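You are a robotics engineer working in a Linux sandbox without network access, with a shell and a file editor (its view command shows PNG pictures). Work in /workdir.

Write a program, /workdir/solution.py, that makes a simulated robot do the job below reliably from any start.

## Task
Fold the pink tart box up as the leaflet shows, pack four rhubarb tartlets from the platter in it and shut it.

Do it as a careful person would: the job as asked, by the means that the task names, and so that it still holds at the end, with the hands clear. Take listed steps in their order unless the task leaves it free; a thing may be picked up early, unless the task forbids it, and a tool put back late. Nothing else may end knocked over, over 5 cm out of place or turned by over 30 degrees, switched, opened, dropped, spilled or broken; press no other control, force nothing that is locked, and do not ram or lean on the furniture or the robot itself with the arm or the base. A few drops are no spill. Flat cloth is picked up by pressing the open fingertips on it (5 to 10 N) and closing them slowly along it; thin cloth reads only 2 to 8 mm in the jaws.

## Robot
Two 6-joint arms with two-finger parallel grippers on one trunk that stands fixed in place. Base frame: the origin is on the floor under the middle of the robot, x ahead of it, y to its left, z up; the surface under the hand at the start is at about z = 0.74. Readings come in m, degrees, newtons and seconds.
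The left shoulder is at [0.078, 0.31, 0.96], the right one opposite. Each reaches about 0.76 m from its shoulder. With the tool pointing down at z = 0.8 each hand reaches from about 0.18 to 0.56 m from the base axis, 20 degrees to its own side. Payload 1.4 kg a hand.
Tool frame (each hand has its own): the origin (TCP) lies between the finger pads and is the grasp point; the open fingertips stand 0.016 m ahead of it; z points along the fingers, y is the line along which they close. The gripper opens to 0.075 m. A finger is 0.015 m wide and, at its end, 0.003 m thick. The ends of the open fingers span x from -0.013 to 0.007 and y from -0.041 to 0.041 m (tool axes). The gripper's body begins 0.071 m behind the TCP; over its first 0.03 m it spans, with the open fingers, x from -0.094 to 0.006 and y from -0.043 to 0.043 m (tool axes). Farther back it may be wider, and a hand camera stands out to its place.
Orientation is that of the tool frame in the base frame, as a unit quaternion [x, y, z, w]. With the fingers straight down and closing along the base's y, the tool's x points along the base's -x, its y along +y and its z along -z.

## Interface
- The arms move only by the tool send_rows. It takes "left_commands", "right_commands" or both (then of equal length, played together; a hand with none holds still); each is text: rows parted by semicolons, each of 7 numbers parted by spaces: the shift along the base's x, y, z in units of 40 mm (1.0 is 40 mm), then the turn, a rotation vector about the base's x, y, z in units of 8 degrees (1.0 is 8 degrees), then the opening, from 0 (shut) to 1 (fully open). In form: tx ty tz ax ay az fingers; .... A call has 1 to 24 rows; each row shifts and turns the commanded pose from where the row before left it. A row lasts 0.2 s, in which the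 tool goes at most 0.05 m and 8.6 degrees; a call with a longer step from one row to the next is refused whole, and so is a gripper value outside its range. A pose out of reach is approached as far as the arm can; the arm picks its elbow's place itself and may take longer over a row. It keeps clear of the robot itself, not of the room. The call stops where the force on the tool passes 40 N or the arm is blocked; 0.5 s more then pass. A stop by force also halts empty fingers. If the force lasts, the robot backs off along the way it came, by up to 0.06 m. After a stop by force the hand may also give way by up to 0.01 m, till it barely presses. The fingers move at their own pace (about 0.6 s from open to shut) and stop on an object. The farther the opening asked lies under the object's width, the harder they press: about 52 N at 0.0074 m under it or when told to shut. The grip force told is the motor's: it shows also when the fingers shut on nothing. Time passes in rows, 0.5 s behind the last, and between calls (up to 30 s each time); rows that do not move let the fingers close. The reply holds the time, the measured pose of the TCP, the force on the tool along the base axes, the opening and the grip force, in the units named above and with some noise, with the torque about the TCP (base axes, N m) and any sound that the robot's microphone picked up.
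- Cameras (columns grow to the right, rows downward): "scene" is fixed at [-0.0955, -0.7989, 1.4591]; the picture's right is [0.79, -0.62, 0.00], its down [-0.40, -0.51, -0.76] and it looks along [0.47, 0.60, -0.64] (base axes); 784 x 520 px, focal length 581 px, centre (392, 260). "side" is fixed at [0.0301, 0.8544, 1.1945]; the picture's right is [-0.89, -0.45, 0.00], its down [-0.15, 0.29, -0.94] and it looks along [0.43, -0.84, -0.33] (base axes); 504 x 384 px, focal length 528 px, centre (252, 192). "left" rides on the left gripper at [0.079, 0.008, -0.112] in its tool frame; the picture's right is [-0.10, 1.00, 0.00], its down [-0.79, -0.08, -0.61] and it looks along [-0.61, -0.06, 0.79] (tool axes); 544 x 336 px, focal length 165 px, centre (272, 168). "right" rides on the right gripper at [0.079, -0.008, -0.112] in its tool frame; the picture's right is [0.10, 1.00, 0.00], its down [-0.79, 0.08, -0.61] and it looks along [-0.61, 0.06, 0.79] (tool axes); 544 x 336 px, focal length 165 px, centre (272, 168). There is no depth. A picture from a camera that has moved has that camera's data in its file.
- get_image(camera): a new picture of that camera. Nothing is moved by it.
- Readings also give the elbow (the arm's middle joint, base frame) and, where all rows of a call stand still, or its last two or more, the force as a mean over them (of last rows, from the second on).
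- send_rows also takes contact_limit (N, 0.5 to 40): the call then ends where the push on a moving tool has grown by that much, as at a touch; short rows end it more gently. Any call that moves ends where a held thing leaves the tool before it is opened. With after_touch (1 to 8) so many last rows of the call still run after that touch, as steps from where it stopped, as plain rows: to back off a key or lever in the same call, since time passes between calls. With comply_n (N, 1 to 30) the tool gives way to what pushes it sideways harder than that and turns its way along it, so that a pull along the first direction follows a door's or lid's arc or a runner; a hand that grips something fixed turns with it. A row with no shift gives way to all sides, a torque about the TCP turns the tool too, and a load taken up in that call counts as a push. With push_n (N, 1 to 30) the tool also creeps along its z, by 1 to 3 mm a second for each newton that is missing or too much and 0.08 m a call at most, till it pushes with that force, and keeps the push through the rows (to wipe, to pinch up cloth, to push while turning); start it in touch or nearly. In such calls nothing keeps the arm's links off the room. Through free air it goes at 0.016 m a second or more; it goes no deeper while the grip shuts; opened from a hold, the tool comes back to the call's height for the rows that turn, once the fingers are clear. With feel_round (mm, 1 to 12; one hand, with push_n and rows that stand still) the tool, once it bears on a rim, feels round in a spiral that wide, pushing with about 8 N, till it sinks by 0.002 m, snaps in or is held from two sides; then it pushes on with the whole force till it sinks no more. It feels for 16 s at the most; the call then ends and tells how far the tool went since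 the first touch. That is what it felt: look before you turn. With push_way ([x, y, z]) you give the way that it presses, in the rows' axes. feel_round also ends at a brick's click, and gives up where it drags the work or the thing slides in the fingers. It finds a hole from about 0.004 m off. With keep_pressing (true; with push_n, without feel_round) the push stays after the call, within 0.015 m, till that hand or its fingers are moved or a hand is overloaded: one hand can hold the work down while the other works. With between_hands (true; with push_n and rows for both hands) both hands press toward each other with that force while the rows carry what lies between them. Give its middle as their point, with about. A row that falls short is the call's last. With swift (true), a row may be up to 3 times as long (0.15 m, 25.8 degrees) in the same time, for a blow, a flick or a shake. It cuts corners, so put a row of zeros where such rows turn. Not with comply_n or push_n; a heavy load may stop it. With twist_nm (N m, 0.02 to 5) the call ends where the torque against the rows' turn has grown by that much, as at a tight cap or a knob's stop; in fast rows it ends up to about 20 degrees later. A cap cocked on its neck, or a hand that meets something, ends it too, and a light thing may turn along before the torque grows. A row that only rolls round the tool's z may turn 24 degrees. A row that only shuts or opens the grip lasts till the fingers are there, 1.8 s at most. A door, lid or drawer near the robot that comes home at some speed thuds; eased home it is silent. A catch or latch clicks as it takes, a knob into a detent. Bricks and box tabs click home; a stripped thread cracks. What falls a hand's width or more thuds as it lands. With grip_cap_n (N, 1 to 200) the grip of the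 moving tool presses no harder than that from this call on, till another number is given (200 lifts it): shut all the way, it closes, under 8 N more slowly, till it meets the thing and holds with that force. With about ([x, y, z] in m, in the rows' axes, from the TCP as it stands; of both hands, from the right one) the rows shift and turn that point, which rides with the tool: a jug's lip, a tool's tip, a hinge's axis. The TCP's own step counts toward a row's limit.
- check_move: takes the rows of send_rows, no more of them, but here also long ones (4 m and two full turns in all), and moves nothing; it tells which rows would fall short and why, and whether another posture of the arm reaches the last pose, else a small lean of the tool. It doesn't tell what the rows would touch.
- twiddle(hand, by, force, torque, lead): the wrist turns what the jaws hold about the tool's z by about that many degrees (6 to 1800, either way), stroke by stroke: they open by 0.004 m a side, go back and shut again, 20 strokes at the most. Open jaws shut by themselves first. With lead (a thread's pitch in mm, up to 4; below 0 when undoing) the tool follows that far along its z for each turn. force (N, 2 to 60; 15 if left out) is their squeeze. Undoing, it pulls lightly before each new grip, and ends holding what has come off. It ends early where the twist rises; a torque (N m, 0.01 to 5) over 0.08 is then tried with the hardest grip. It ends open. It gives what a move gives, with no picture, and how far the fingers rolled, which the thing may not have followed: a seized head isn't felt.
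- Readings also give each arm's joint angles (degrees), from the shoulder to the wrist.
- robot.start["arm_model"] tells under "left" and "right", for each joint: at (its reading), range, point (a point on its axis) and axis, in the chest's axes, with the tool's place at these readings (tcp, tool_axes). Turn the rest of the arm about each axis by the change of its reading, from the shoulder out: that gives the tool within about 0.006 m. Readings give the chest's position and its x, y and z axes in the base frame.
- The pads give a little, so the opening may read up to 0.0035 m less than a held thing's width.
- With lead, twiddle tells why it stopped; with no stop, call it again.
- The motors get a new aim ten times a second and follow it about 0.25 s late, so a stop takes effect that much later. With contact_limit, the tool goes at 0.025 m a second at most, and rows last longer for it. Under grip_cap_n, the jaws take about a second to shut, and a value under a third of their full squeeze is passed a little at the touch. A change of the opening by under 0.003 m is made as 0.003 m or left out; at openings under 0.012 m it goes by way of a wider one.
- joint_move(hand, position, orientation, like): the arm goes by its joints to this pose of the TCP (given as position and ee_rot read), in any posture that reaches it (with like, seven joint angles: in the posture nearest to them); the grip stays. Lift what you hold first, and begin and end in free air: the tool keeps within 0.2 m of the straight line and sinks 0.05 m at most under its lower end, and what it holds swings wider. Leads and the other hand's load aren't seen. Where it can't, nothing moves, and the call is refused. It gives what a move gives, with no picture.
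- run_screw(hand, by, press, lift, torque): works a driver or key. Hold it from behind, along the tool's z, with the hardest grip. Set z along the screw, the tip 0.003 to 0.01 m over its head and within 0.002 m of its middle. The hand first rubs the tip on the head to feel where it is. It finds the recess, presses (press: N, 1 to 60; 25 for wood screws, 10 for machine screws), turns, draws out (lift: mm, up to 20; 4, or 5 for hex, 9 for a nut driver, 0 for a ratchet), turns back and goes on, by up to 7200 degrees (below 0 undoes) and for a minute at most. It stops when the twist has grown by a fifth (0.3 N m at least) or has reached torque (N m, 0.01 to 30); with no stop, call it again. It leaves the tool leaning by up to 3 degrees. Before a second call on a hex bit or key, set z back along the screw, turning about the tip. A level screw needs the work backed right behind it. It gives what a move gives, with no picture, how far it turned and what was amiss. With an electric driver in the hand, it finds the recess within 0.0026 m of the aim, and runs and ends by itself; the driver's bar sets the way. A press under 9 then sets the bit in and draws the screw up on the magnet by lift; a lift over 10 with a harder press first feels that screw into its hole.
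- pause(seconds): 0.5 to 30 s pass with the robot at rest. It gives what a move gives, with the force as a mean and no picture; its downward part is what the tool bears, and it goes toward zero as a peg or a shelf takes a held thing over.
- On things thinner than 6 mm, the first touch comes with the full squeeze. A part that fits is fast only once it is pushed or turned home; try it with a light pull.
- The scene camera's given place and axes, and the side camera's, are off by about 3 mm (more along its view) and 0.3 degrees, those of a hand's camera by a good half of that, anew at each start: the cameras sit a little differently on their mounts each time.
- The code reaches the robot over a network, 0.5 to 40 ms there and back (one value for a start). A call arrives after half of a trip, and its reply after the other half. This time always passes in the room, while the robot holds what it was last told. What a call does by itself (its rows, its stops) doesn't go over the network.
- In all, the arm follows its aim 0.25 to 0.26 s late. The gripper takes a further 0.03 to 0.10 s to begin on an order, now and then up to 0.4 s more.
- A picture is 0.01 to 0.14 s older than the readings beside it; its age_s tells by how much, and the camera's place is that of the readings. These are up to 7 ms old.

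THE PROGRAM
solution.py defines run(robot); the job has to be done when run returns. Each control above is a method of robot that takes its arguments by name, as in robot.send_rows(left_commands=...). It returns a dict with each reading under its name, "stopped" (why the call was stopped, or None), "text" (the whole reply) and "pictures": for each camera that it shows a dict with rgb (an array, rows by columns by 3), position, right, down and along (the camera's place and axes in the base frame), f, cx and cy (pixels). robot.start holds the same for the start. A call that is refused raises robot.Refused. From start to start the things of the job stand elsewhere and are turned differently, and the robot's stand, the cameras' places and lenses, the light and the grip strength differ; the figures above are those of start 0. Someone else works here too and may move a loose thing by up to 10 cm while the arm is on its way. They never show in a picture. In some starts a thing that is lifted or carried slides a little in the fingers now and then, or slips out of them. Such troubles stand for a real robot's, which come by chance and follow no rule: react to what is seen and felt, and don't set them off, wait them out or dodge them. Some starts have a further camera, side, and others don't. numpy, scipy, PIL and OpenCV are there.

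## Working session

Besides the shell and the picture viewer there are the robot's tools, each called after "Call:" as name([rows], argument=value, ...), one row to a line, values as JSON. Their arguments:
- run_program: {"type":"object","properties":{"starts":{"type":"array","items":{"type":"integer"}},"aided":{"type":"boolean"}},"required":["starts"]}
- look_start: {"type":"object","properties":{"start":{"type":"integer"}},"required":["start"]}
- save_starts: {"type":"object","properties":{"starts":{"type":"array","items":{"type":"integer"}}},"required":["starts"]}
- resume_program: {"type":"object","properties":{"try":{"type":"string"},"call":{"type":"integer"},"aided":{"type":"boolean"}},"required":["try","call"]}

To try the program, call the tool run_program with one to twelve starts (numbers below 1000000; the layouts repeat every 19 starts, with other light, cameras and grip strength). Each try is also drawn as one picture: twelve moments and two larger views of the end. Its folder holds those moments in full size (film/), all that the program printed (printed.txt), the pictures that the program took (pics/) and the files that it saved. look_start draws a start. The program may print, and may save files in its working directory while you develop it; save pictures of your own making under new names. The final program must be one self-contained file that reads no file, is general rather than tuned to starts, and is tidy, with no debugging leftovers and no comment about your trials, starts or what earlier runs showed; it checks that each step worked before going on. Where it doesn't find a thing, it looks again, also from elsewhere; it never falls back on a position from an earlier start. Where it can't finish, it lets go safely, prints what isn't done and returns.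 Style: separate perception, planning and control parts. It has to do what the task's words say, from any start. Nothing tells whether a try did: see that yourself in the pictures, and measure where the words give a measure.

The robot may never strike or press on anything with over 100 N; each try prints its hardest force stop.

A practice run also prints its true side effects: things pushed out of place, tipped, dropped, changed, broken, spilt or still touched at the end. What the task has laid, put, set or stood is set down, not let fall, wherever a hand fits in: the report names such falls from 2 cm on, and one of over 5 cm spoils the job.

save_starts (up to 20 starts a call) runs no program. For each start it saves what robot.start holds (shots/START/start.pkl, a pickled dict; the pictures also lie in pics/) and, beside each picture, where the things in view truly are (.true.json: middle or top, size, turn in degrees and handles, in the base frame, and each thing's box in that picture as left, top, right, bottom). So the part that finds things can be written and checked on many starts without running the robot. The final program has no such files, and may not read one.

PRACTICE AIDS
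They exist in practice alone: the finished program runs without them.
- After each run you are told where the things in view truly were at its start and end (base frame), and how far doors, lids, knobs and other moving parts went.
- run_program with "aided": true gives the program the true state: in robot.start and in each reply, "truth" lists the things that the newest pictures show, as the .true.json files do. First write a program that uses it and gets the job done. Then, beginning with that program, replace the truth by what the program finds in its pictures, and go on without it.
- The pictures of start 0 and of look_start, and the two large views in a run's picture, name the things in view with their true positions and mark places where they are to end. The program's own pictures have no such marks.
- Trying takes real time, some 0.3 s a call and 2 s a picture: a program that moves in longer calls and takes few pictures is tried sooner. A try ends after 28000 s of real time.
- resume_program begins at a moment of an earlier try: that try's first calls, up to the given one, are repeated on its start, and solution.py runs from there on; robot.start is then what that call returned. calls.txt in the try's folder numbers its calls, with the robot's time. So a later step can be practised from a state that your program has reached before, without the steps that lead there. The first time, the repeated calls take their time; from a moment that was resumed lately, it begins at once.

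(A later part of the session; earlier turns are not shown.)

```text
folding the far panel: the squeeze was stopped
folding the near wing panel: the jaws are empty
DONE shut

start 23: the program ran to its end; ended at 1425 s after 766 calls; force stops 1, the hardest at 40 N; side effects: none; picture: runs/090_start23/film.png
truly, at the start (base frame, m): pink tart box middle [0.436, -0.278, 0.741], turned 174.0 degrees; rhubarb tartlet middle [0.429, 0.124, 0.76], turned 63.0 degrees; pink tart box inside top [0.435, -0.279, 0.743], turned 174.0 degrees; rhubarb tartlet middle [0.499, 0.186, 0.76], turned -11.0 degrees; rhubarb tartlet middle [0.557, 0.12, 0.76], turned -48.0 degrees; rhubarb tartlet middle [0.487, 0.058, 0.76], turned 26.0 degrees; pink tart box right front ear middle [0.337, -0.149, 0.741], turned to -0.0 degrees (shut 90.0, open 0.0); pink tart box right side middle [0.324, -0.266, 0.741], turned to 0.0 degrees (shut 90.0, open 0.0); pink tart box wall top middle [0.451, -0.133, 0.741], turned to -0.0 degrees (shut 90.0, open 0.0); pink tart box front wall middle [0.448, -0.161, 0.741], turned to -0.0 degrees (shut 90.0, open 0.0); pink tart box inner wall middle [0.454, -0.105, 0.741], turned to 0.0 degrees (shut 90.0, open 0.0); pink tart box left front ear middle [0.559, -0.172, 0.741], turned to -0.0 degrees (shut 90.0, open 0.0); pink tart box right back ear middle [0.312, -0.381, 0.741], turned to 0.0 degrees (shut 90.0, open 0.0); gift crate middle [0.545, 0.52, 0.76], turned -90.0 degrees; pink tart box left side middle [0.547, -0.289, 0.741], turned to 0.0 degrees (shut 90.0, open 0.0); pink tart box back wall middle [0.423, -0.394, 0.741], turned to -0.0 degrees (shut 90.0, open 0.0)
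truly, at the end (base frame, m): pink tart box middle [0.401, -0.129, 0.741], turned -169.0 degrees; pink tart box inside top [0.401, -0.131, 0.743], turned -169.0 degrees; pink tart box back wall middle [0.419, -0.22, 0.767], turned to 87.6 degrees (shut 90.0, open 0.0); pink tart box right lid wing middle [0.321, -0.15, 0.769], turned to 88.0 degrees (shut 90.0, open 0.0); pink tart box right side middle [0.316, -0.146, 0.767], turned to 90.6 degrees (shut 90.0, open 0.0); pink tart box lid middle [0.402, -0.136, 0.788], turned to 94.6 degrees (shut 90.0, open 0.0); gift crate middle [0.545, 0.52, 0.76], turned -90.0 degrees; pink tart box left lid wing middle [0.483, -0.117, 0.769], turned to 87.9 degrees (shut 90.0, open 0.0); pink tart box left side middle [0.486, -0.112, 0.767], turned to 89.6 degrees (shut 90.0, open 0.0); pink tart box wall top middle [0.383, -0.042, 0.792], turned to 86.3 degrees (shut 90.0, open 0.0); platter middle [0.493, 0.122, 0.744], turned 132.0 degrees; pink tart box lid flap middle [0.385, -0.051, 0.764], turned to 85.1 degrees (shut 90.0, open 0.0); pink tart box inner wall middle [0.384, -0.046, 0.767], turned to 92.9 degrees (shut 90.0, open 0.0); pink tart box front wall middle [0.383, -0.039, 0.767], turned to 89.4 degrees (shut 90.0, open 0.0)
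truly, parts that move: pink tart box right front ear turns from 90 (shut) to 0 (open) degrees: -0 at the start, -1.2 to 155.4 on the way, 89.6 at the end; pink tart box right side turns from 90 (shut) to 0 (open) degrees: 0 at the start, 0 to 132.8 on the way, 90.6 at the end; pink tart box wall top turns from 90 (shut) to 0 (open) degrees: -0 at the start, -0 to 88 on the way, 86.3 at the end; pink tart box front wall turns from 90 (shut) to 0 (open) degrees: -0 at the start, -2.1 to 93.1 on the way, 89.4 at the end; pink tart box inner wall turns from 90 (shut) to 0 (open) degrees: 0 at the start, 0 to 138 on the way, 92.9 at the end; pink tart box left front ear turns from 90 (shut) to 0 (open) degrees: -0 at the start, -0.1 to 145.3 on the way, 89.6 at the end; pink tart box right back ear turns from 90 (shut) to 0 (open) degrees: 0 at the start, 0 to 158.4 on the way, 89.5 at the end; pink tart box left side turns from 90 (shut) to 0 (open) degrees: 0 at the start, 0 to 130.7 on the way, 89.6 at the end
folding the near panel: the squeeze was stopped
folding the near panel: the jaws are empty
folding the far panel: the jaws are empty
folding the inner panel: the jaws are empty
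locking the front wall: the box has been moved
locking the front wall: a finger has landed on the card
locking the front wall: the jaws are empty
DONE shut

start 25: the program ran to its end; ended at 1080 s after 577 calls; force stops 0; side effects: none; picture: runs/090_start25/film.png
truly, at the start (base frame, m): pink tart box middle [0.452, -0.155, 0.741], turned -160.0 degrees; rhubarb tartlet middle [0.546, 0.123, 0.76], turned 155.0 degrees; pink tart box inside top [0.452, -0.156, 0.743], turned -160.0 degrees; rhubarb tartlet middle [0.545, 0.252, 0.76], turned 44.0 degrees; rhubarb tartlet middle [0.481, 0.191, 0.76], turned 81.0 degrees; rhubarb tartlet middle [0.61, 0.184, 0.76], turned 118.0 degrees; pink tart box right front ear middle [0.306, -0.084, 0.741], turned to -0.0 degrees (shut 90.0, open 0.0); platter middle [0.546, 0.187, 0.744], turned -136.0 degrees; pink tart box right side middle [0.347, -0.194, 0.741], turned to 0.0 degrees (shut 90.0, open 0.0); pink tart box wall top middle [0.401, -0.019, 0.741], turned to -0.0 degrees (shut 90.0, open 0.0); pink tart box inner wall middle [0.391, 0.008, 0.741], turned to 0.0 degrees (shut 90.0, open 0.0); pink tart box front wall middle [0.411, -0.045, 0.741], turned to -0.0 degrees (shut 90.0, open 0.0); pink tart box left front ear middle [0.515, -0.005, 0.741], turned to -0.0 degrees (shut 90.0, open 0.0); pink tart box right back ear middle [0.388, -0.302, 0.741], turned to 0.0 degrees (shut 90.0, open 0.0); pink tart box left side middle [0.556, -0.115, 0.741], turned to 0.0 degrees (shut 90.0, open 0.0); pink tart box back wall middle [0.493, -0.264, 0.741], turned to -0.0 degrees (shut 90.0, open 0.0)
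truly, at the end (base frame, m): pink tart box middle [0.402, -0.144, 0.741], turned -175.0 degrees; pink tart box inside top [0.402, -0.145, 0.743], turned -175.0 degrees; pink tart box right back ear middle [0.352, -0.237, 0.766], turned to 89.5 degrees (shut 90.0, open 0.0); pink tart box back wall middle [0.411, -0.236, 0.767], turned to 87.6 degrees (shut 90.0, open 0.0); pink tart box right lid wing middle [0.321, -0.156, 0.769], turned to 89.3 degrees (shut 90.0, open 0.0); pink tart box right side middle [0.316, -0.152, 0.767], turned to 90.2 degrees (shut 90.0, open 0.0); pink tart box lid middle [0.403, -0.151, 0.788], turned to 94.6 degrees (shut 90.0, open 0.0); pink tart box left side middle [0.489, -0.136, 0.767], turned to 89.6 degrees (shut 90.0, open 0.0); pink tart box wall top middle [0.394, -0.056, 0.792], turned to 85.6 degrees (shut 90.0, open 0.0); platter middle [0.546, 0.187, 0.744], turned -136.0 degrees; pink tart box lid flap middle [0.395, -0.064, 0.764], turned to 85.2 degrees (shut 90.0, open 0.0); pink tart box inner wall middle [0.395, -0.059, 0.767], turned to 93.6 degrees (shut 90.0, open 0.0); pink tart box front wall middle [0.394, -0.052, 0.767], turned to 89.4 degrees (shut 90.0, open 0.0); gift crate middle [0.595, 0.57, 0.76], turned -90.0 degrees
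truly, parts that move: pink tart box right front ear turns from 90 (shut) to 0 (open) degrees: -0 at the start, -1.3 to 158.5 on the way, 89.6 at the end; pink tart box right side turns from 90 (shut) to 0 (open) degrees: 0 at the start, 0 to 135.1 on the way, 90.2 at the end; pink tart box wall top turns from 90 (shut) to 0 (open) degrees: -0 at the start, -1.6 to 87.2 on the way, 85.6 at the end; pink tart box inner wall turns from 90 (shut) to 0 (open) degrees: 0 at the start, 0 to 139.6 on the way, 93.6 at the end; pink tart box front wall turns from 90 (shut) to 0 (open) degrees: -0 at the start, -2.8 to 90.7 on the way, 89.4 at the end; pink tart box left front ear turns from 90 (shut) to 0 (open) degrees: -0 at the start, -0.4 to 157.5 on the way, 89.6 at the end; pink tart box right back ear turns from 90 (shut) to 0 (open) degrees: 0 at the start, -2.5 to 157.2 on the way, 89.5 at the end; pink tart box left side turns from 90 (shut) to 0 (open) degrees: 0 at the start, 0 to 134.5 on the way, 89.6 at the end
packing tartlet 4: the tartlet is not where it was
DONE shut

start 27: the program ran to its end; ended at 1210 s after 661 calls; force stops 1, the hardest at 47 N; side effects: none; picture: runs/090_start27/film.png
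truly, at the start (base frame, m): pink tart box middle [0.461, -0.28, 0.741], turned -174.0 degrees; rhubarb tartlet middle [0.473, 0.181, 0.76], turned 69.0 degrees; pink tart box inside top [0.461, -0.281, 0.743], turned -174.0 degrees; rhubarb tartlet middle [0.528, 0.065, 0.76], turned 180.0 degrees; rhubarb tartlet middle [0.56, 0.147, 0.76], turned 143.0 degrees; rhubarb tartlet middle [0.441, 0.099, 0.76], turned 106.0 degrees; pink tart box right front ear middle [0.338, -0.175, 0.741], turned to -0.0 degrees (shut 90.0, open 0.0); pink tart box inner wall middle [0.443, -0.108, 0.741], turned to -0.0 degrees (shut 90.0, open 0.0); pink tart box wall top middle [0.446, -0.135, 0.741], turned to -0.0 degrees (shut 90.0, open 0.0); pink tart box front wall middle [0.449, -0.164, 0.741], turned to -0.0 degrees (shut 90.0, open 0.0); pink tart box right side middle [0.35, -0.291, 0.741], turned to 0.0 degrees (shut 90.0, open 0.0); pink tart box left front ear middle [0.56, -0.151, 0.741], turned to -0.0 degrees (shut 90.0, open 0.0); platter middle [0.501, 0.123, 0.744], turned -111.0 degrees; pink tart box right back ear middle [0.362, -0.407, 0.741], turned to 0.0 degrees (shut 90.0, open 0.0); pink tart box left side middle [0.572, -0.268, 0.741], turned to 0.0 degrees (shut 90.0, open 0.0); gift crate middle [0.545, 0.52, 0.76], turned -90.0 degrees
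truly, at the end (base frame, m): pink tart box middle [0.358, -0.165, 0.741], turned -166.0 degrees; pink tart box inside top [0.359, -0.167, 0.743], turned -166.0 degrees; pink tart box right back ear middle [0.323, -0.265, 0.767], turned to 90.6 degrees (shut 90.0, open 0.0); pink tart box back wall middle [0.381, -0.254, 0.767], turned to 88.4 degrees (shut 90.0, open 0.0); pink tart box right lid wing middle [0.279, -0.189, 0.769], turned to 87.9 degrees (shut 90.0, open 0.0); pink tart box right side middle [0.274, -0.186, 0.767], turned to 89.6 degrees (shut 90.0, open 0.0); pink tart box lid middle [0.36, -0.171, 0.788], turned to 93.8 degrees (shut 90.0, open 0.0); pink tart box left lid wing middle [0.439, -0.148, 0.769], turned to 87.9 degrees (shut 90.0, open 0.0); pink tart box left side middle [0.442, -0.144, 0.767], turned to 89.6 degrees (shut 90.0, open 0.0); gift crate middle [0.545, 0.52, 0.76], turned -90.0 degrees; pink tart box wall top middle [0.337, -0.079, 0.792], turned to 87.9 degrees (shut 90.0, open 0.0); pink tart box lid flap middle [0.339, -0.087, 0.764], turned to 86.1 degrees (shut 90.0, open 0.0); pink tart box inner wall middle [0.338, -0.083, 0.767], turned to 91.3 degrees (shut 90.0, open 0.0); pink tart box front wall middle [0.336, -0.076, 0.767], turned to 89.4 degrees (shut 90.0, open 0.0); platter middle [0.501, 0.123, 0.744], turned -111.0 degrees
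truly, parts that move: pink tart box right front ear turns from 90 (shut) to 0 (open) degrees: -0 at the start, -0.8 to 154.9 on the way, 89.6 at the end; pink tart box inner wall turns from 90 (shut) to 0 (open) degrees: -0 at the start, -0 to 137.2 on the way, 91.3 at the end; pink tart box wall top turns from 90 (shut) to 0 (open) degrees: -0 at the start, -1 to 88.7 on the way, 87.9 at the end; pink tart box front wall turns from 90 (shut) to 0 (open) degrees: -0 at the start, -5 to 90.6 on the way, 89.4 at the end; pink tart box right side turns from 90 (shut) to 0 (open) degrees: 0 at the start, 0 to 133.3 on the way, 89.6 at the end; pink tart box left front ear turns from 90 (shut) to 0 (open) degrees: -0 at the start, -0 to 158.1 on the way, 89.6 at the end; pink tart box right back ear turns from 90 (shut) to 0 (open) degrees: 0 at the start, -1.3 to 157.6 on the way, 90.6 at the end; pink tart box left side turns from 90 (shut) to 0 (open) degrees: 0 at the start, 0 to 126.6 on the way, 89.6 at the end
folding the inner panel: the jaws are empty
folding the far wing panel: the push was stopped
folding the far wing panel: the push was stopped
folding the flap panel: the jaws are empty
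DONE shut

start 28: the program ran to its end; ended at 1089 s after 566 calls; force stops 1, the hardest at 43 N; side effects: none; picture: runs/090_start28/film.png
truly, at the start (base frame, m): pink tart box middle [0.39, -0.201, 0.741], turned 143.0 degrees; rhubarb tartlet middle [0.347, 0.258, 0.76], turned 65.0 degrees; pink tart box inside top [0.389, -0.202, 0.743], turned 143.0 degrees; rhubarb tartlet middle [0.31, 0.179, 0.76], turned 102.0 degrees; rhubarb tartlet middle [0.396, 0.139, 0.76], turned 176.0 degrees; rhubarb tartlet middle [0.432, 0.219, 0.76], turned 139.0 degrees; pink tart box right side middle [0.3, -0.135, 0.741], turned to 0.0 degrees (shut 90.0, open 0.0); pink tart box right front ear middle [0.37, -0.04, 0.741], turned to -0.0 degrees (shut 90.0, open 0.0); pink tart box front wall middle [0.459, -0.107, 0.741], turned to -0.0 degrees (shut 90.0, open 0.0); pink tart box wall top middle [0.476, -0.084, 0.741], turned to -0.0 degrees (shut 90.0, open 0.0); pink tart box right back ear middle [0.231, -0.228, 0.741], turned to 0.0 degrees (shut 90.0, open 0.0); pink tart box inner wall middle [0.493, -0.062, 0.741], turned to 0.0 degrees (shut 90.0, open 0.0); platter middle [0.371, 0.199, 0.744], turned -115.0 degrees; pink tart box back wall middle [0.32, -0.295, 0.741], turned to -0.0 degrees (shut 90.0, open 0.0); pink tart box left side middle [0.479, -0.268, 0.741], turned to 0.0 degrees (shut 90.0, open 0.0); pink tart box left front ear middle [0.549, -0.173, 0.741], turned to -0.0 degrees (shut 90.0, open 0.0)
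truly, at the end (base frame, m): pink tart box middle [0.34, -0.186, 0.741], turned -169.0 degrees; pink tart box inside top [0.34, -0.188, 0.743], turned -169.0 degrees; pink tart box right back ear middle [0.3, -0.284, 0.767], turned to 89.7 degrees (shut 90.0, open 0.0); pink tart box back wall middle [0.358, -0.277, 0.767], turned to 87.7 degrees (shut 90.0, open 0.0); pink tart box right lid wing middle [0.26, -0.206, 0.769], turned to 88.4 degrees (shut 90.0, open 0.0); pink tart box lid middle [0.341, -0.193, 0.788], turned to 94.5 degrees (shut 90.0, open 0.0); pink tart box right side middle [0.255, -0.203, 0.767], turned to 89.6 degrees (shut 90.0, open 0.0); platter middle [0.371, 0.199, 0.744], turned -115.0 degrees; pink tart box left side middle [0.425, -0.169, 0.767], turned to 89.6 degrees (shut 90.0, open 0.0); gift crate middle [0.495, 0.57, 0.76], turned -90.0 degrees; pink tart box wall top middle [0.322, -0.099, 0.792], turned to 87.3 degrees (shut 90.0, open 0.0); pink tart box lid flap middle [0.324, -0.107, 0.764], turned to 85.2 degrees (shut 90.0, open 0.0); pink tart box inner wall middle [0.323, -0.103, 0.767], turned to 91.9 degrees (shut 90.0, open 0.0); pink tart box front wall middle [0.322, -0.096, 0.767], turned to 89.4 degrees (shut 90.0, open 0.0)
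truly, parts that move: pink tart box right side turns from 90 (shut) to 0 (open) degrees: 0 at the start, 0 to 131.2 on the way, 89.6 at the end; pink tart box right front ear turns from 90 (shut) to 0 (open) degrees: -0 at the start, -0.6 to 155.5 on the way, 89.6 at the end; pink tart box front wall turns from 90 (shut) to 0 (open) degrees: -0 at the start, -2.4 to 90.7 on the way, 89.4 at the end; pink tart box wall top turns from 90 (shut) to 0 (open) degrees: -0 at the start, -1.5 to 88.9 on the way, 87.3 at the end; pink tart box right back ear turns from 90 (shut) to 0 (open) degrees: 0 at the start, -1.7 to 157.1 on the way, 89.7 at the end; pink tart box inner wall turns from 90 (shut) to 0 (open) degrees: 0 at the start, 0 to 138.5 on the way, 91.9 at the end; pink tart box back wall turns from 90 (shut) to 0 (open) degrees: -0 at the start, -1.8 to 90.5 on the way, 87.7 at the end; pink tart box left side turns from 90 (shut) to 0 (open) degrees: 0 at the start, 0 to 131.2 on the way, 89.6 at the end
locking the front wall: the inner wall has not gone down
DONE shut
```

```bash
cd /workdir && cp -r src src_090 && grep -E '^==|^=>|LOOK|!|   T' runs/090_start29/trace.txt | cut -c1-170 | head -70
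```

```text
   T 1 rhub 597,4,760 tilt 0
   T 1 rhub 650,82,760 tilt 0
   T 1 rhub 577,132,760 tilt 0
   T 1 rhub 524,54,760 tilt 0
=> CK survey 19 34
== 19 raise_panel near r0.1 484,-302,-24
21 LOOK ri 83 e-1,-3,0  
35 LOOK riscsi 94 e-2,-4,0  
=> 35 raise_panel near r0.1 b0,-5,0 N=23
== 35 move_box 499,-309,-25
38 LOOK ri 81 e-2,-4,0  
46 LOOK riscsi 97 e-1,-4,0  
=> 46 move_box b-2,-4,0 N=48
== 46 crease near r0.3 394,-336,21
49 LOOK ri 93 e2,-6,0  
58 LOOK riscsi 96 e0,-5,0 N77+4 
=> 58 crease near r0.3 b-2,-4,0 N=77
== 58 raise_panel far r0.0 388,-342,21
60 LOOK ri 85 e-2,-7,0  
74 LOOK riscsi 94 e0,-5,0 F30-4 
=> 74 raise_panel far r0.0 b-2,-4,0 F=30
== 74 crease far r0.0 362,-355,24
76 LOOK ri 83 e-1,-6,0 F30-4 
88 LOOK riscsi 93 e0,-5,0 N76+5 
=> 88 crease far r0.0 b-2,-4,0 F=77
== 88 raise_panel inner r0.1 358,-357,24
90 LOOK ri 86 e0,-4,0  
=> 99 raise_panel inner r0.1 b-22,13,-8 F=70
=> PRINT 99 folding the inner panel: the jaws are empty
105 LOOK leriscsi 90 e-1,-5,0  
110 LOOK leriscsi 87 e-1,-5,0 N76+4 
== 110 raise_panel inner r0.1 338,-360,16
112 LOOK ri 86 e-2,-5,0  
=> 120 raise_panel inner r0.1 b-30,6,-12
=> PRINT 120 folding the inner panel: the jaws are empty
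126 LOOK leriscsi 91 e-2,-6,0  
131 LOOK leriscsi 90 e-2,-6,0  
== 131 raise_panel inner r0.3 313,-367,4
133 LOOK ri 84 e-3,-6,0  
   T 141 plat 587,68,744 tilt 0
   ! 141 heard thud, thud
=> 141 raise_panel inner r0.3 b-277,57,144 tilt169
=> PRINT 141 folding the inner panel: the jaws are empty
147 LOOK leriscsi 1,2,2,24,1,1 e-281,38,144  
=> PRINT 147 looking again: the box is not seen clearly
152 LOOK leriscsi 1,2,8,1,0,8 e-281,38,144  
=> PRINT 152 looking from above: the box is not seen clearly
157 LOOK leriscsi 0,1,2,3,15,3 e-281,38,144  
=> PRINT 157 looking from above: the box is not seen clearly
162 LOOK leriscsi 0,1,0,0,0,0 e-281,38,144  
=> PRINT 162 looking from above: the box is not seen clearly
169 LOOK leriscsi 0,1,0,0,0,0 e-281,38,144  
=> PRINT 169 looking from above: the box is not seen clearly
=> PRINT 169 UNFINISHED folding the inner panel
```

View /workdir/runs/090_start29/film.png

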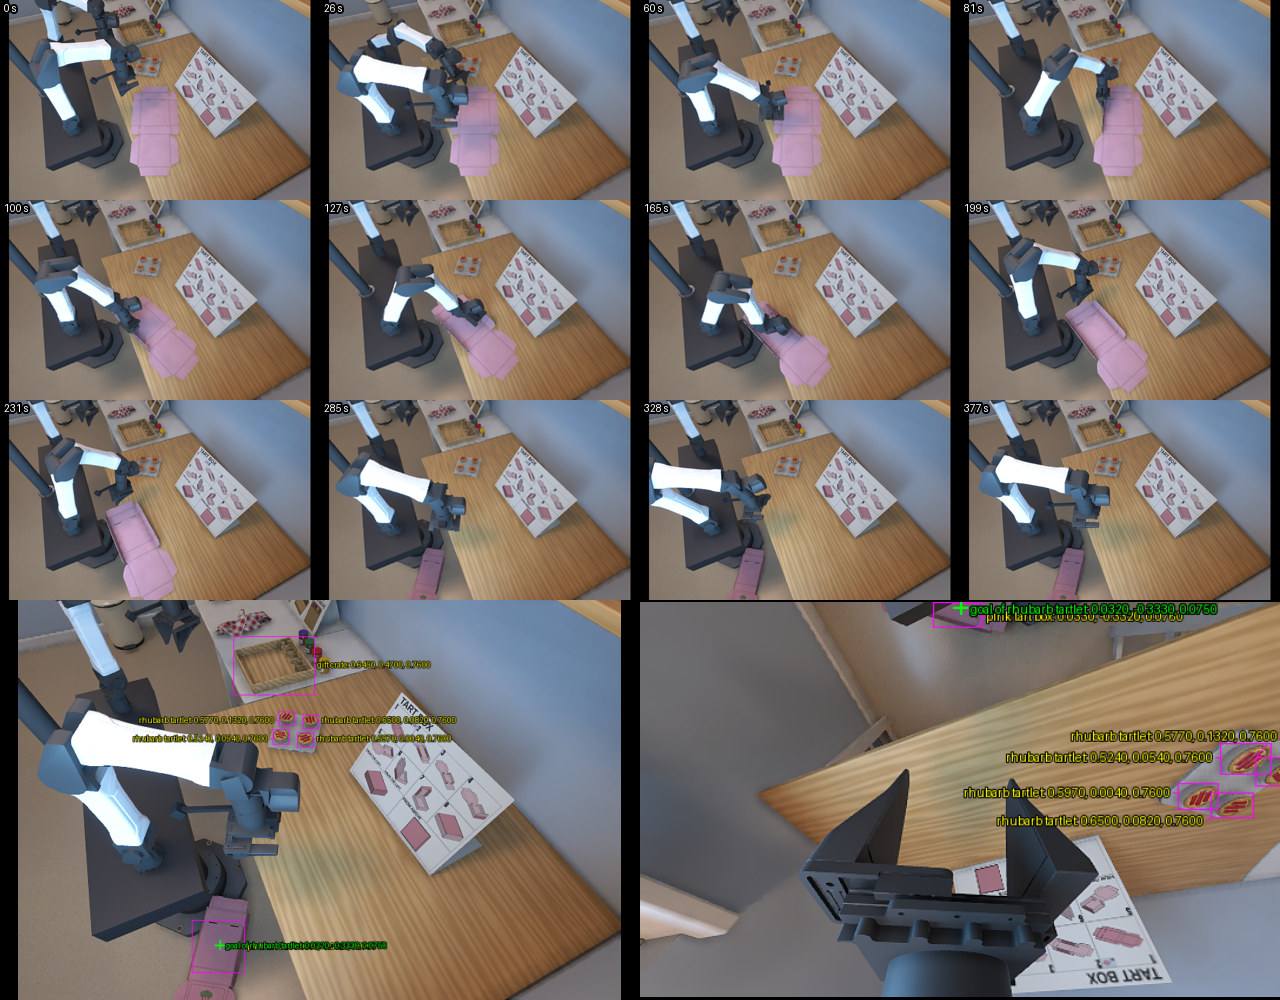

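```bash
cd /workdir && cat src/d_vision5.py src/h_folds.py; sed -n 8,62p src/e_plan2.py
```

```text
def find_blank(views):
    """The place (x, y, yaw) at which the flat blank covers the most pink in some (picture, camera) views."""
    plan, patch = Plan((0, -0.8), (0.9, 0.6), 0.005), Plan((-0.38, -0.38), (0.381, 0.381), 0.005)
    votes = 0
    for picture, frame in views:
        pixels, shown = plan.pixels(picture, frame, TABLE + CARD)
        votes += shown * sample(picture.card, pixels) * (0.3 if picture.name in SIDES else 1)
    points = np.dstack([patch.points, np.zeros(patch.points.shape[:2])])
    blank = np.any([panel.outside_by(points) < 0 for panel in PANELS.values()], 0).astype(np.float32)
    found = []
    for yaw in range(-180, 180, 3):
        turned = cv2.warpAffine(blank, cv2.getRotationMatrix2D([len(blank) // 2] * 2, -yaw, 1), blank.shape)
        score = cv2.filter2D(votes, -1, turned, borderType=cv2.BORDER_CONSTANT)
        found.append((score.max(), *plan.points.reshape(-1, 2)[score.argmax()], np.radians(yaw)))
    return max(found)[1:]


class Table:
    """The table's near edge, its end at the wall, the platter, and a map of what stands beyond the box."""
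    PLAN = Plan((0.1, -1.1), (0.85, 0.4), 0.004)
    LEAN, SILL_DEPTH, SILL_HEIGHT = 0.35, 0.05, 0.21

    def __init__(self):
        self.edge, self.end, self.platter = 0.0, -1.0, np.zeros((0, 2))
        self.clearance = np.ones(self.PLAN.points.shape[:2])

    def survey(self, views, box):
        """Bare wood is yellower than all else; it begins with a step at the table's edge and end."""
        plan, standing, steps = self.PLAN, 0, 0
        x, y = np.moveaxis(plan.points, -1, 0)
        for picture, frame in views:
            pixels, shown = plan.pixels(picture, frame, TABLE)
            yellow, grey = sample(picture.yellow, pixels), sample(picture.grey, pixels)
            shown &= (sample(picture.card, pixels) < -0.99) & (grey > 0.25 * np.percentile(picture.grey, 80))
            shown = cv2.erode(shown.astype(np.uint8), plan.disc(0.009)) > 0
            if shown.any():
                wood = np.percentile(yellow[shown], 85)
                standing += shown * np.where(yellow < 0.45 * wood, 1, -1)
                step = [np.roll(yellow, -2, axis) - np.roll(yellow, 2, axis) for axis in (1, 0)]
                steps += shown * np.clip(np.divide(step, wood), -0.3, 0.3)
        self.edge = x[0, np.argmax(steps[0].sum(0) * (x[0] > 0.12) * (x[0] < box[0] - SIDE_X))]
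        self.end = y[np.argmax((steps[1] * (x > self.edge)).sum(1) * (y[:, 0] < box[1] - 0.42)), 0]
        standing = (standing > 0) & (x > box[0] + SIDE_X) & (y > self.end + 0.02)
        standing &= y < self.platter[:, 1].min(initial=1.0)
        for tartlet in self.platter:
            standing &= length(plan.points - tartlet) > 0.075
        standing = cv2.morphologyEx(standing.astype(np.uint8), cv2.MORPH_OPEN, plan.disc(0.009))
        _, labels, stats, _ = cv2.connectedComponentsWithStats(standing)
        standing *= stats[labels, cv2.CC_STAT_AREA] * plan.step ** 2 > 0.005
        self.clearance = cv2.distanceTransform(1 - standing, cv2.DIST_L2, 5) * plan.step

    def distance(self, points):
        """Distance of points from the platter, the leaflet, which leans back, and the wall with its sill."""
        height, inside = points[..., 2] - TABLE, points[..., 1] - self.end
        cells = (points[..., :2] - self.LEAN * height[..., None] * X[:2] - self.PLAN.low) / self.PLAN.step
        cells = np.clip(np.round(cells).astype(int), 0, np.array(self.clearance.shape[::-1]) - 1)
        beside = length(points[..., None, :2] - self.platter).min(-1, initial=1.0) - 0.058
        gaps = [(self.clearance[cells[..., 1], cells[..., 0]], height - 0.28), (inside, 0),
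                (beside, height - PLATTER - TART_HEIGHT), (inside - self.SILL_DEPTH, self.SILL_HEIGHT - height)]
        return np.min([np.hypot(np.maximum(level, 0), np.maximum(upward, 0)) for level, upward in gaps], 0)

    def support(self, points):
        return points[..., 0] - self.edge


class Folds(Moves):
    """The motions that fold the box."""

    def raise_panel(self, stroke):
        """Lift a panel off the table: squeeze it from rim to hinge, tilt the hand and clasp it."""
        rig, panel, hand = self.rig, stroke.panel, self.begin(stroke)
        box, width = self.tracker.box, panel.depth + 0.003
        outward = box[:3, :3] @ panel.outward
        self.press(hand, box @ outer_pose(stroke, -2.2, FULL_OPEN, panel.depth + 0.008), PINCH_PUSH, -3 * outward)
        self.tracker.doubt(stroke.name)
        widths = np.arange(width - 0.0025, FULL_OPEN - 0.003, 0.0031)[::-1]
        push, inner = -PINCH_PUSH * Z - 3 * outward, fingertip(stroke.rotation, 0.45 * width, -panel.outward)
        if not rig.follow(hand, [hand.goal] * len(widths), widths, [push] * len(widths), at=inner * (0, 1, 1)):
            raise Stuck("the squeeze was stopped")
        tip = apply(inverse(box) @ hand.pose, fingertip(stroke.rotation, hand.width, panel.outward))
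        box = shifted(box, ((tip - panel.pivot) @ panel.outward - panel.depth) * outward)
        rig.glide(hand, [box @ pinch_pose(stroke, t, width, 0.003) for t in np.arange(0, stroke.tilt + 1, 3)], push=push)
        rig.glide(hand, box @ pinch_pose(stroke, stroke.tilt, width + 0.01, 0), width + 0.01, -4 * Z, rest=1)
        self.box_at(box)
        tools, widths = self.clasp(hand, stroke, 13, 70, 4)
        rig.glide(hand, self.tracker.box @ tools[[-2, -3]], widths[[-2, -3]], step=0.008)
        rig.glide(hand, [hand.target] * 2 + [self.tracker.box @ stroke.tools[0]], FULL_OPEN, step=0.02)
        self.see(hand, {stroke.name: 28})

    def crease(self, stroke):
        """Clasp a raised panel, bend it past upright and hold it there."""
        rig, hand, rest = self.rig, self.begin(stroke), rest_angle(stroke.degrees)

        def bend(start, end):
            angles = np.linspace(start, end, 2 + int(abs(end - start) / 7))[1:]
            rig.glide(hand, [self.tracker.box @ face_pose(stroke, a) for a in angles], push=-4 * Z, degrees=8, rest=1)
            self.check_grip(hand)

        self.tracker.doubt(stroke.name)
        self.clasp(hand, stroke, min(slope_of(stroke.name, self.tracker.angles), 80), 90, 2)
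        bend(90, stroke.degrees)
        rig.wait(SET_TIME)
        bend(stroke.degrees, stroke.back)
        self.carried(hand, face_pose(stroke, stroke.back))
        self.let_go(hand)
        self.see(hand, {"top": 5, "inner": rest - 8} if stroke.name == "inner" else {stroke.name: rest})

    def flatten(self, stroke):
        rig, hand = self.rig, self.begin(stroke)
        self.press(hand, self.tracker.box @ stroke.way[0], FLATTEN_PUSH)
        self.tracker.doubt(stroke.name)
        box = self.tracker.box
        way = shifted(box, apply(hand.pose, TIPS) - apply(box @ stroke.way[0], TIPS)) @ stroke.way
        if not rig.glide(hand, way[1:], stroke.widths[1:], -FLATTEN_PUSH * Z, step=0.003, rest=1):
            raise Stuck("the push was stopped")
        rig.wait(SET_TIME)
        rig.glide(hand, way[-3::-2], stroke.widths[-3::-2], -FLATTEN_PUSH * Z, step=0.005, rest=1)
        self.let_off(hand)
        self.see(hand, {stroke.name: rest_angle(stroke.degrees) - 3})

    def fold_ear(self, stroke):
        rig, name, hand = self.rig, stroke.name, self.begin(stroke, 0.04)
        box, angles, grip = self.tracker.box, self.tracker.angles, stroke.tools[1]
        slant = 0.036 * np.radians(stroke.upright - angles[stroke.wall]) * PANELS[stroke.wall].outward
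        self.tracker.doubt(name)
        rig.glide(hand, box @ shifted(grip, slant), step=0.015)
        rig.glide(hand, [hand.target, box @ grip], 0.0, rest=2, grip_cap_n=200)
        self.check_grip(hand)
        rest = rest_angle(stroke.degrees)
        there, back = (np.arange(stroke.degrees, end, -7.5) for end in (max(angles[name], -12), rest))
        rig.glide(hand, [box @ ear_pose(stroke, a) for a in there[::-1]], degrees=8.2, rest=1)
        rig.wait(SET_TIME)
        self.check_grip(hand)
        rig.glide(hand, [box @ ear_pose(stroke, a) for a in back], degrees=8.2, rest=1)
        self.let_go(hand)
        self.see(hand, {name: rest - 2})

    def swing(self, hand, stroke, tilt, radius, lift):
        """Push the half-raised front wall upright with the outer fingertip, harder if it lags."""
        box, panel, angles = self.tracker.box, stroke.panel, np.linspace(45, 90, 7)
        for force in (4, 6, 8):
            tools = [box @ outer_pose(stroke, tilt, hand.width, *on_face(a, radius)) for a in angles]
            pushes = [force * box[:3, :3] @ turn_deg(panel.axis, a) @ Z * (1, 1, lift) for a in angles]
            self.rig.glide(hand, tools, push=pushes, rest=1)
            tip = apply(inverse(box) @ hand.pose, fingertip(stroke.rotation, hand.width, Y)) - panel.pivot
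            reached, angles = np.degrees(np.arctan2(tip[2], tip[1] - CARD / 2)), [90, 90]
            if reached > 84:
                break
        return reached

    def lift_front(self, stroke):
        """Lift the front wall by the inner wall, then push it upright from below."""
        rig, tracker, hand = self.rig, self.tracker, self.begin(stroke, 0.04)
        if tracker.angles["front"] < 12:
            way = tracker.box @ stroke.lift
            self.seize(hand, way[1])
            tracker.doubt("front")
            for tool in way[2:-2]:
                rig.insist(hand, tool)
            rig.wait(SET_TIME)
            self.check_grip(hand)
            rig.glide(hand, way[-2], rest=1)
            rig.glide(hand, way[[-2, -2, -1]], GAPE, step=0.02)
            self.see(hand, {"front": 20, "inner": tracker.angles["inner"]})
        way = tracker.box @ stroke.shove
        tracker.doubt("front")
        rig.glide(hand, way[:2], FULL_OPEN, step=0.02, degrees=8)
        rig.settle(hand, way[1], 0.003)
        rig.glide(hand, way[2], step=0.008)
        rig.glide(hand, way[3], push=2.5 * Z, step=0.008)
        reached = self.swing(hand, stroke, -45, 0.04, lift=1)
        rig.wait(SET_TIME)
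        rig.glide(hand, way[-2:], step=0.015)
        self.see(hand, {"front": rest_angle(reached), "inner": tracker.angles["inner"]})

    def roll_in(self, stroke):
        """Push the front wall upright, roll the inner wall in and press its tabs home."""
        rig, hand = self.rig, self.begin(stroke)
        box, raised = self.tracker.box, 0
        self.tracker.doubt("front", "inner")
        rig.glide(hand, box @ stroke.shove[1], step=0.015)
        rig.settle(hand, box @ stroke.shove[1], 0.003)
        self.swing(hand, stroke, -52, 0.037, lift=0)
        rig.heard = ""
        for tool, width, down in zip(box @ stroke.roll, stroke.widths, (0, 3, 5, 7, 9, 12)):
            raised += 0.6 * (hand.target[2, 3] - raised - hand.pose[2, 3])
            rig.glide(hand, shifted(tool, raised * Z), [width], -4 * box[:3, 1] - down * Z,
                      step=0.005, degrees=3, rest=1, grip_cap_n=200)
        rig.grip(hand, 0.0)
        if not 0.002 < hand.width < 0.015:
            raise Stuck("the inner wall has not gone down")
        clicks = self.seat(hand, stroke)
        rig.glide(hand, hand.pose, GAPE, rest=1)
        rig.glide(hand, box @ stroke.away, 0.04, step=0.02)
        if not clicks:
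            raise Stuck("the tabs have not clicked")
        self.tracker.expect_creases(LOCKED, 2)
        self.eyes.look(hand.side)

    def seat(self, hand, stroke):
        """Press the roll down with the palm while the jaws work its tabs over the slots."""
        rig, box = self.rig, self.tracker.box
        rig.glide(hand, box @ stroke.seat, 0.016, np.outer((0, 3, 8), -Z) - 2 * box[:3, 1], degrees=4, rest=1, at=PALM)
        self.let_off(rig.other(hand))
        rig.grip(hand, 0.0)
        widths = [0] * 3 + [0.012, 0.012, 0.006] * 3 + [0.012] * 3
        for force in (28, 31, 34, 34, 34):
            pushes = [force / 2] + [force] * (len(widths) - 3) + [force / 2 + 3, 6]
            home = rig.heard.count("click") >= 2
            rig.follow(hand, [hand.q] * len(widths), widths, np.outer(pushes, -Z), at=PALM)
            if home:
                break
        return rig.heard.count("click")

    def lift_back(self, stroke):
        rig, hand = self.rig, self.begin(stroke, 0.04)
        way = self.tracker.box @ stroke.tools
        self.seize(hand, way[1])
        self.tracker.doubt("back")
        rig.glide(hand, way[2:-3], step=0.025)
        rig.wait(SET_TIME)
        rig.glide(hand, way[-3:-1], step=0.025, rest=1)
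        self.let_go(hand, 0.05)
        self.see(hand, {"back": 22, "lid": 0, "flap": self.tracker.angles["flap"]})

    def push_lid(self, hand, stroke, start, end):
        tools = [self.tracker.box @ lid_pose(stroke, a) for a in np.linspace(start, end, 2 + int(abs(end - start) / 5))]
        self.rig.glide(hand, tools, step=0.02, rest=1)
        if end > start and hand.lag(tools[-1]) > 0.015:
            self.rig.glide(hand, tools[np.argmin([hand.lag(tool) for tool in tools[1:]])::-1], step=0.02)
            self.tracker.doubt("back", "lid")
            raise Stuck("something is in the way of the lid")
        self.tracker.expect_creases(lid_angles(end), 3)

    def raise_back(self, stroke):
        hand = self.begin(stroke, 0.0)
        self.push_lid(hand, stroke, slope_of("lid", self.tracker.angles) - 3, LID_UP)
        self.rig.wait(SET_TIME)
        self.push_lid(hand, stroke, LID_UP, 35)
        self.let_go(hand, 0.0)
        self.see(hand, {"back": 40, "lid": 4})

    def shut_lid(self, stroke):
        """One hand brings the lid over and then backs the box; the other tucks the flap in."""
        rig, tracker = self.rig, self.tracker
        strokes = self.planner.choose(tuck_step(tracker.angles), tracker.box)
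        if not strokes:
            raise Stuck("no hand reaches the flap")
        pusher = self.begin(stroke, 0.0)
        self.push_lid(pusher, stroke, slope_of("lid", tracker.angles) - 3, LID_HANDED)
        self.release()
        pusher.holding = stroke
        self.tuck(*strokes)

    def tuck(self, stroke, backstop):
        rig, tracker, hand = self.rig, self.tracker, self.begin(stroke)
        other = rig.other(hand)
        rig.glide(hand, tracker.box @ stroke.way[:2], push=-0.7 * Z, rest=1)
        tracker.expect_creases(lid_angles(TUCK[0][0]), 2)
        hand.holding = stroke
        self.let_go(other, 0.0)
        self.hold(backstop)
        box, hand.holding = tracker.box, None
        tracker.doubt("lid", "flap")
        pushes = [(0, 1), (0, 1), (1, 1), (2, 1), (3, 1), (3, 2), (3, 2), (0, 3), (0, 3), (0, 4)]
        for tool, width, (inward, down) in zip(box @ stroke.way[2:], stroke.widths[2:], pushes):
            rig.glide(hand, tool, [width], -inward * box[:3, 1] - down * Z, step=0.005, degrees=4, rest=1)
        self.let_off(hand)
        self.let_go(other, 0.0)
        self.see(hand, {"back": 90, "lid": 89, "flap": 90})


    panel = ROLL if name == "inner" else PANELS[name]
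    return [Stroke(side, 0.3 * (lean / leans[-1]) ** 2 + 2 * abs(along),
                   [n for n in NAMES if name in lineage(n)] + lineage(name), name=name, panel=panel,
                   rotation=turn_deg(panel.outward, lean) @ upright_tool(flip * panel.outward),
                   hinge=panel.pivot + along * np.abs(panel.axis))
            for side, flip, lean, along in itertools.product(
                SIDES, (1, -1), [0, *leans, *np.negative(leans)], places)]


def pinch_pose(stroke, tilt, width, inset):
    """The inner fingertip stands on the card, `inset` inside a panel's hinge."""
    panel = stroke.panel
    return tool_at(turn_deg(panel.axis, tilt) @ stroke.rotation,
                   stroke.hinge - inset * panel.outward + CARD / 2 * Z,
                   fingertip(stroke.rotation, width, -panel.outward))


def outer_pose(stroke, tilt, width, out, up=-CARD / 2):
    """The outer fingertip is `out` beyond a panel's hinge and `up` above it."""
    panel = stroke.panel
    return tool_at(turn_deg(panel.axis, tilt) @ stroke.rotation,
                   stroke.hinge + out * panel.outward + up * Z,
                   fingertip(stroke.rotation, width, panel.outward))


def span_poses(stroke, tips):
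    """Tool poses and openings for pairs of inner and outer fingertip places (out, up)."""
    inner, outer = np.swapaxes(tips, 0, 1)
    out, up = (outer - inner).T
    widths, tilts = np.hypot(out, up), np.degrees(np.arctan2(up, out))
    return np.array([outer_pose(stroke, *row) for row in np.c_[tilts, widths, outer]]), widths


def on_face(degrees, radius):
    """A point (out from the hinge, up) on the outer face of a panel."""
    return (radius * heading(degrees) + CARD / 2 * heading(degrees - 90))[:2]


def clasp_pose(stroke, degrees, bite=BITE, tilt=0.0):
    """Tool pose and opening with a raised panel's rim `bite` up the outer finger and the
    inner fingertip on its face."""
    panel, slant = stroke.panel, np.radians(degrees - tilt)
    rim = apply(about(stroke.hinge, panel.axis, degrees),
                stroke.hinge + panel.depth * panel.outward - CARD / 2 * Z)
    width = (bite * np.cos(slant) + CARD) / np.sin(slant)
    on_tool = fingertip(stroke.rotation, width, panel.outward) - bite * Z
    return tool_at(turn_deg(panel.axis, tilt) @ stroke.rotation, rim, on_tool), width


def face_pose(stroke, degrees):
    """The jaws hold a panel flat between them."""
    return clasp_pose(stroke, degrees, BITE, degrees - 90)[0]


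def pinch_step(angles, name):
```

```bash
cd /workdir && awk '/^== 58 raise/,/^=> 99/' runs/090_start29/trace.txt | cut -c1-130
```

```text
== 58 raise_panel far r0.0 388,-342,21
59 travel r 110,-1,73 d1,-1,2 w74.8 F-5,0,0 g0 b-2,-4,0 
60 LOOK ri 85 e-2,-7,0  
61 press r 109,-1,12 d1,-1,4 w74.8 F1,0,1 g0 b-4,-6,0 
62 press r 107,0,7 d0,0,0 w74.8 F1,0,1 g0 b-4,-6,0 
63 press r 109,-1,0 d2,-1,4 w74.8 F-3,0,1 g0 b-4,-6,0 
64 press r 104,0,-3 d-5,1,-4 w74.4 F4,2,24 g0 b-4,-6,0 
65 raise_pan r 105,0,-4 d-5,1,-4 w54.1 F4,0,25 g17 b-4,-6,0 
66 raise_pan r 92,4,5 d-8,4,-12 w51.7 F6,2,26 g4 b-4,-6,-1 F=42 
67 raise_pan r 105,1,17 d-2,1,-3 w63.6 F-4,0,7 g0 b-4,-6,-1 F=16 
68 clasp r 120,-4,2 d9,-4,0 w74.4 F0,-1,7 g0 b-5,-6,0 
69 clasp r 91,-3,37 d-11,-3,-2 w2.2 F2,-2,6 g56 b-3,-5,0 F=85 
70 raise_pan r 120,-8,19 d-1,-7,3 w20.5 F-3,0,2 g0 b-18,-5,3 F=26 
71 raise_pan r 107,0,63 d-1,0,-8 w74.8 F0,0,-1 g0 b-17,-5,3 F=30 
74 LOOK riscsi 94 e0,-5,0 F30-4 
=> 74 raise_panel far r0.0 b-2,-4,0 F=30
== 74 crease far r0.0 362,-355,24
75 travel r 107,1,69 d-2,2,-5 w74.8 F3,0,0 g0 b-2,-4,0 
76 LOOK ri 83 e-1,-6,0 F30-4 
77 clasp r 105,2,0 d-4,2,-1 w74.8 F0,0,6 g0 b-3,-5,0 
78 clasp r 85,3,22 d-1,3,-9 w3.1 F3,1,0 g8 b-6,-4,0 tilt5 F=82 
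79 check_gri r 85,3,22 d-2,3,-9 w2.6 F2,1,0 g16 b-5,-5,0 tilt6 
80 bend r 54,8,5 d-14,8,-14 w2.6 F-1,1,4 g16 b-29,2,-3 F=130 
81 check_gri r 56,7,6 d-12,8,-12 w2.6 F1,-1,2 g18 b-28,3,-3 
83 bend r 87,0,18 d-3,0,-8 w2.4 F-3,-1,0 g19 b-3,-9,1 tilt4 F=80 bk=-2 
84 check_gri r 86,-1,18 d-4,-1,-8 w2.2 F-2,-2,2 g56 b-6,-8,0 F=82 bk=-0 
85 let_go r 100,-1,90 d-2,-2,-6 w32.1 F0,0,-1 g0 b-2,-7,0 F=77 
88 LOOK riscsi 93 e0,-5,0 N76+5 
=> 88 crease far r0.0 b-2,-4,0 F=77
== 88 raise_panel inner r0.1 358,-357,24
89 travel r -33,167,72 d-3,-1,0 w75.0 F2,1,-1 g0 b-2,-4,0 
90 LOOK ri 86 e0,-4,0  
91 press r -34,167,9 d-4,0,0 w75.0 F-2,0,1 g0 b-2,-3,0 
92 press r -30,167,7 d0,0,0 w75.0 F-1,0,2 g0 b-2,-3,0 
93 press r -30,167,0 d0,0,2 w75.0 F1,0,3 g0 b-2,-3,0 
94 press r -27,166,-9 d3,0,-9 w74.8 F-5,2,14 g0 b-9,0,3 tilt28 FF=-7 F=72 bk=-2 
95 raise_pan r -27,160,-11 d3,-7,-10 w52.8 F-3,0,14 g1 b-12,1,2 tilt28 F=70 
96 raise_pan r -30,144,12 d1,-4,-11 w50.8 F-6,6,25 g0 b-13,-2,-4 tilt11 FF=-1 bk=-0 
97 raise_pan r -31,153,22 d0,-1,-4 w65.6 F1,0,4 g0 b-17,-2,-5 tilt9 
98 clasp r -29,170,0 d4,0,-3 w74.6 F1,0,4 g0 b-22,3,-8 
99 clasp r -23,159,36 d9,-1,-6 w0.0 F1,1,-1 g42 b-22,13,-8 
=> 99 raise_panel inner r0.1 b-22,13,-8 F=70
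```

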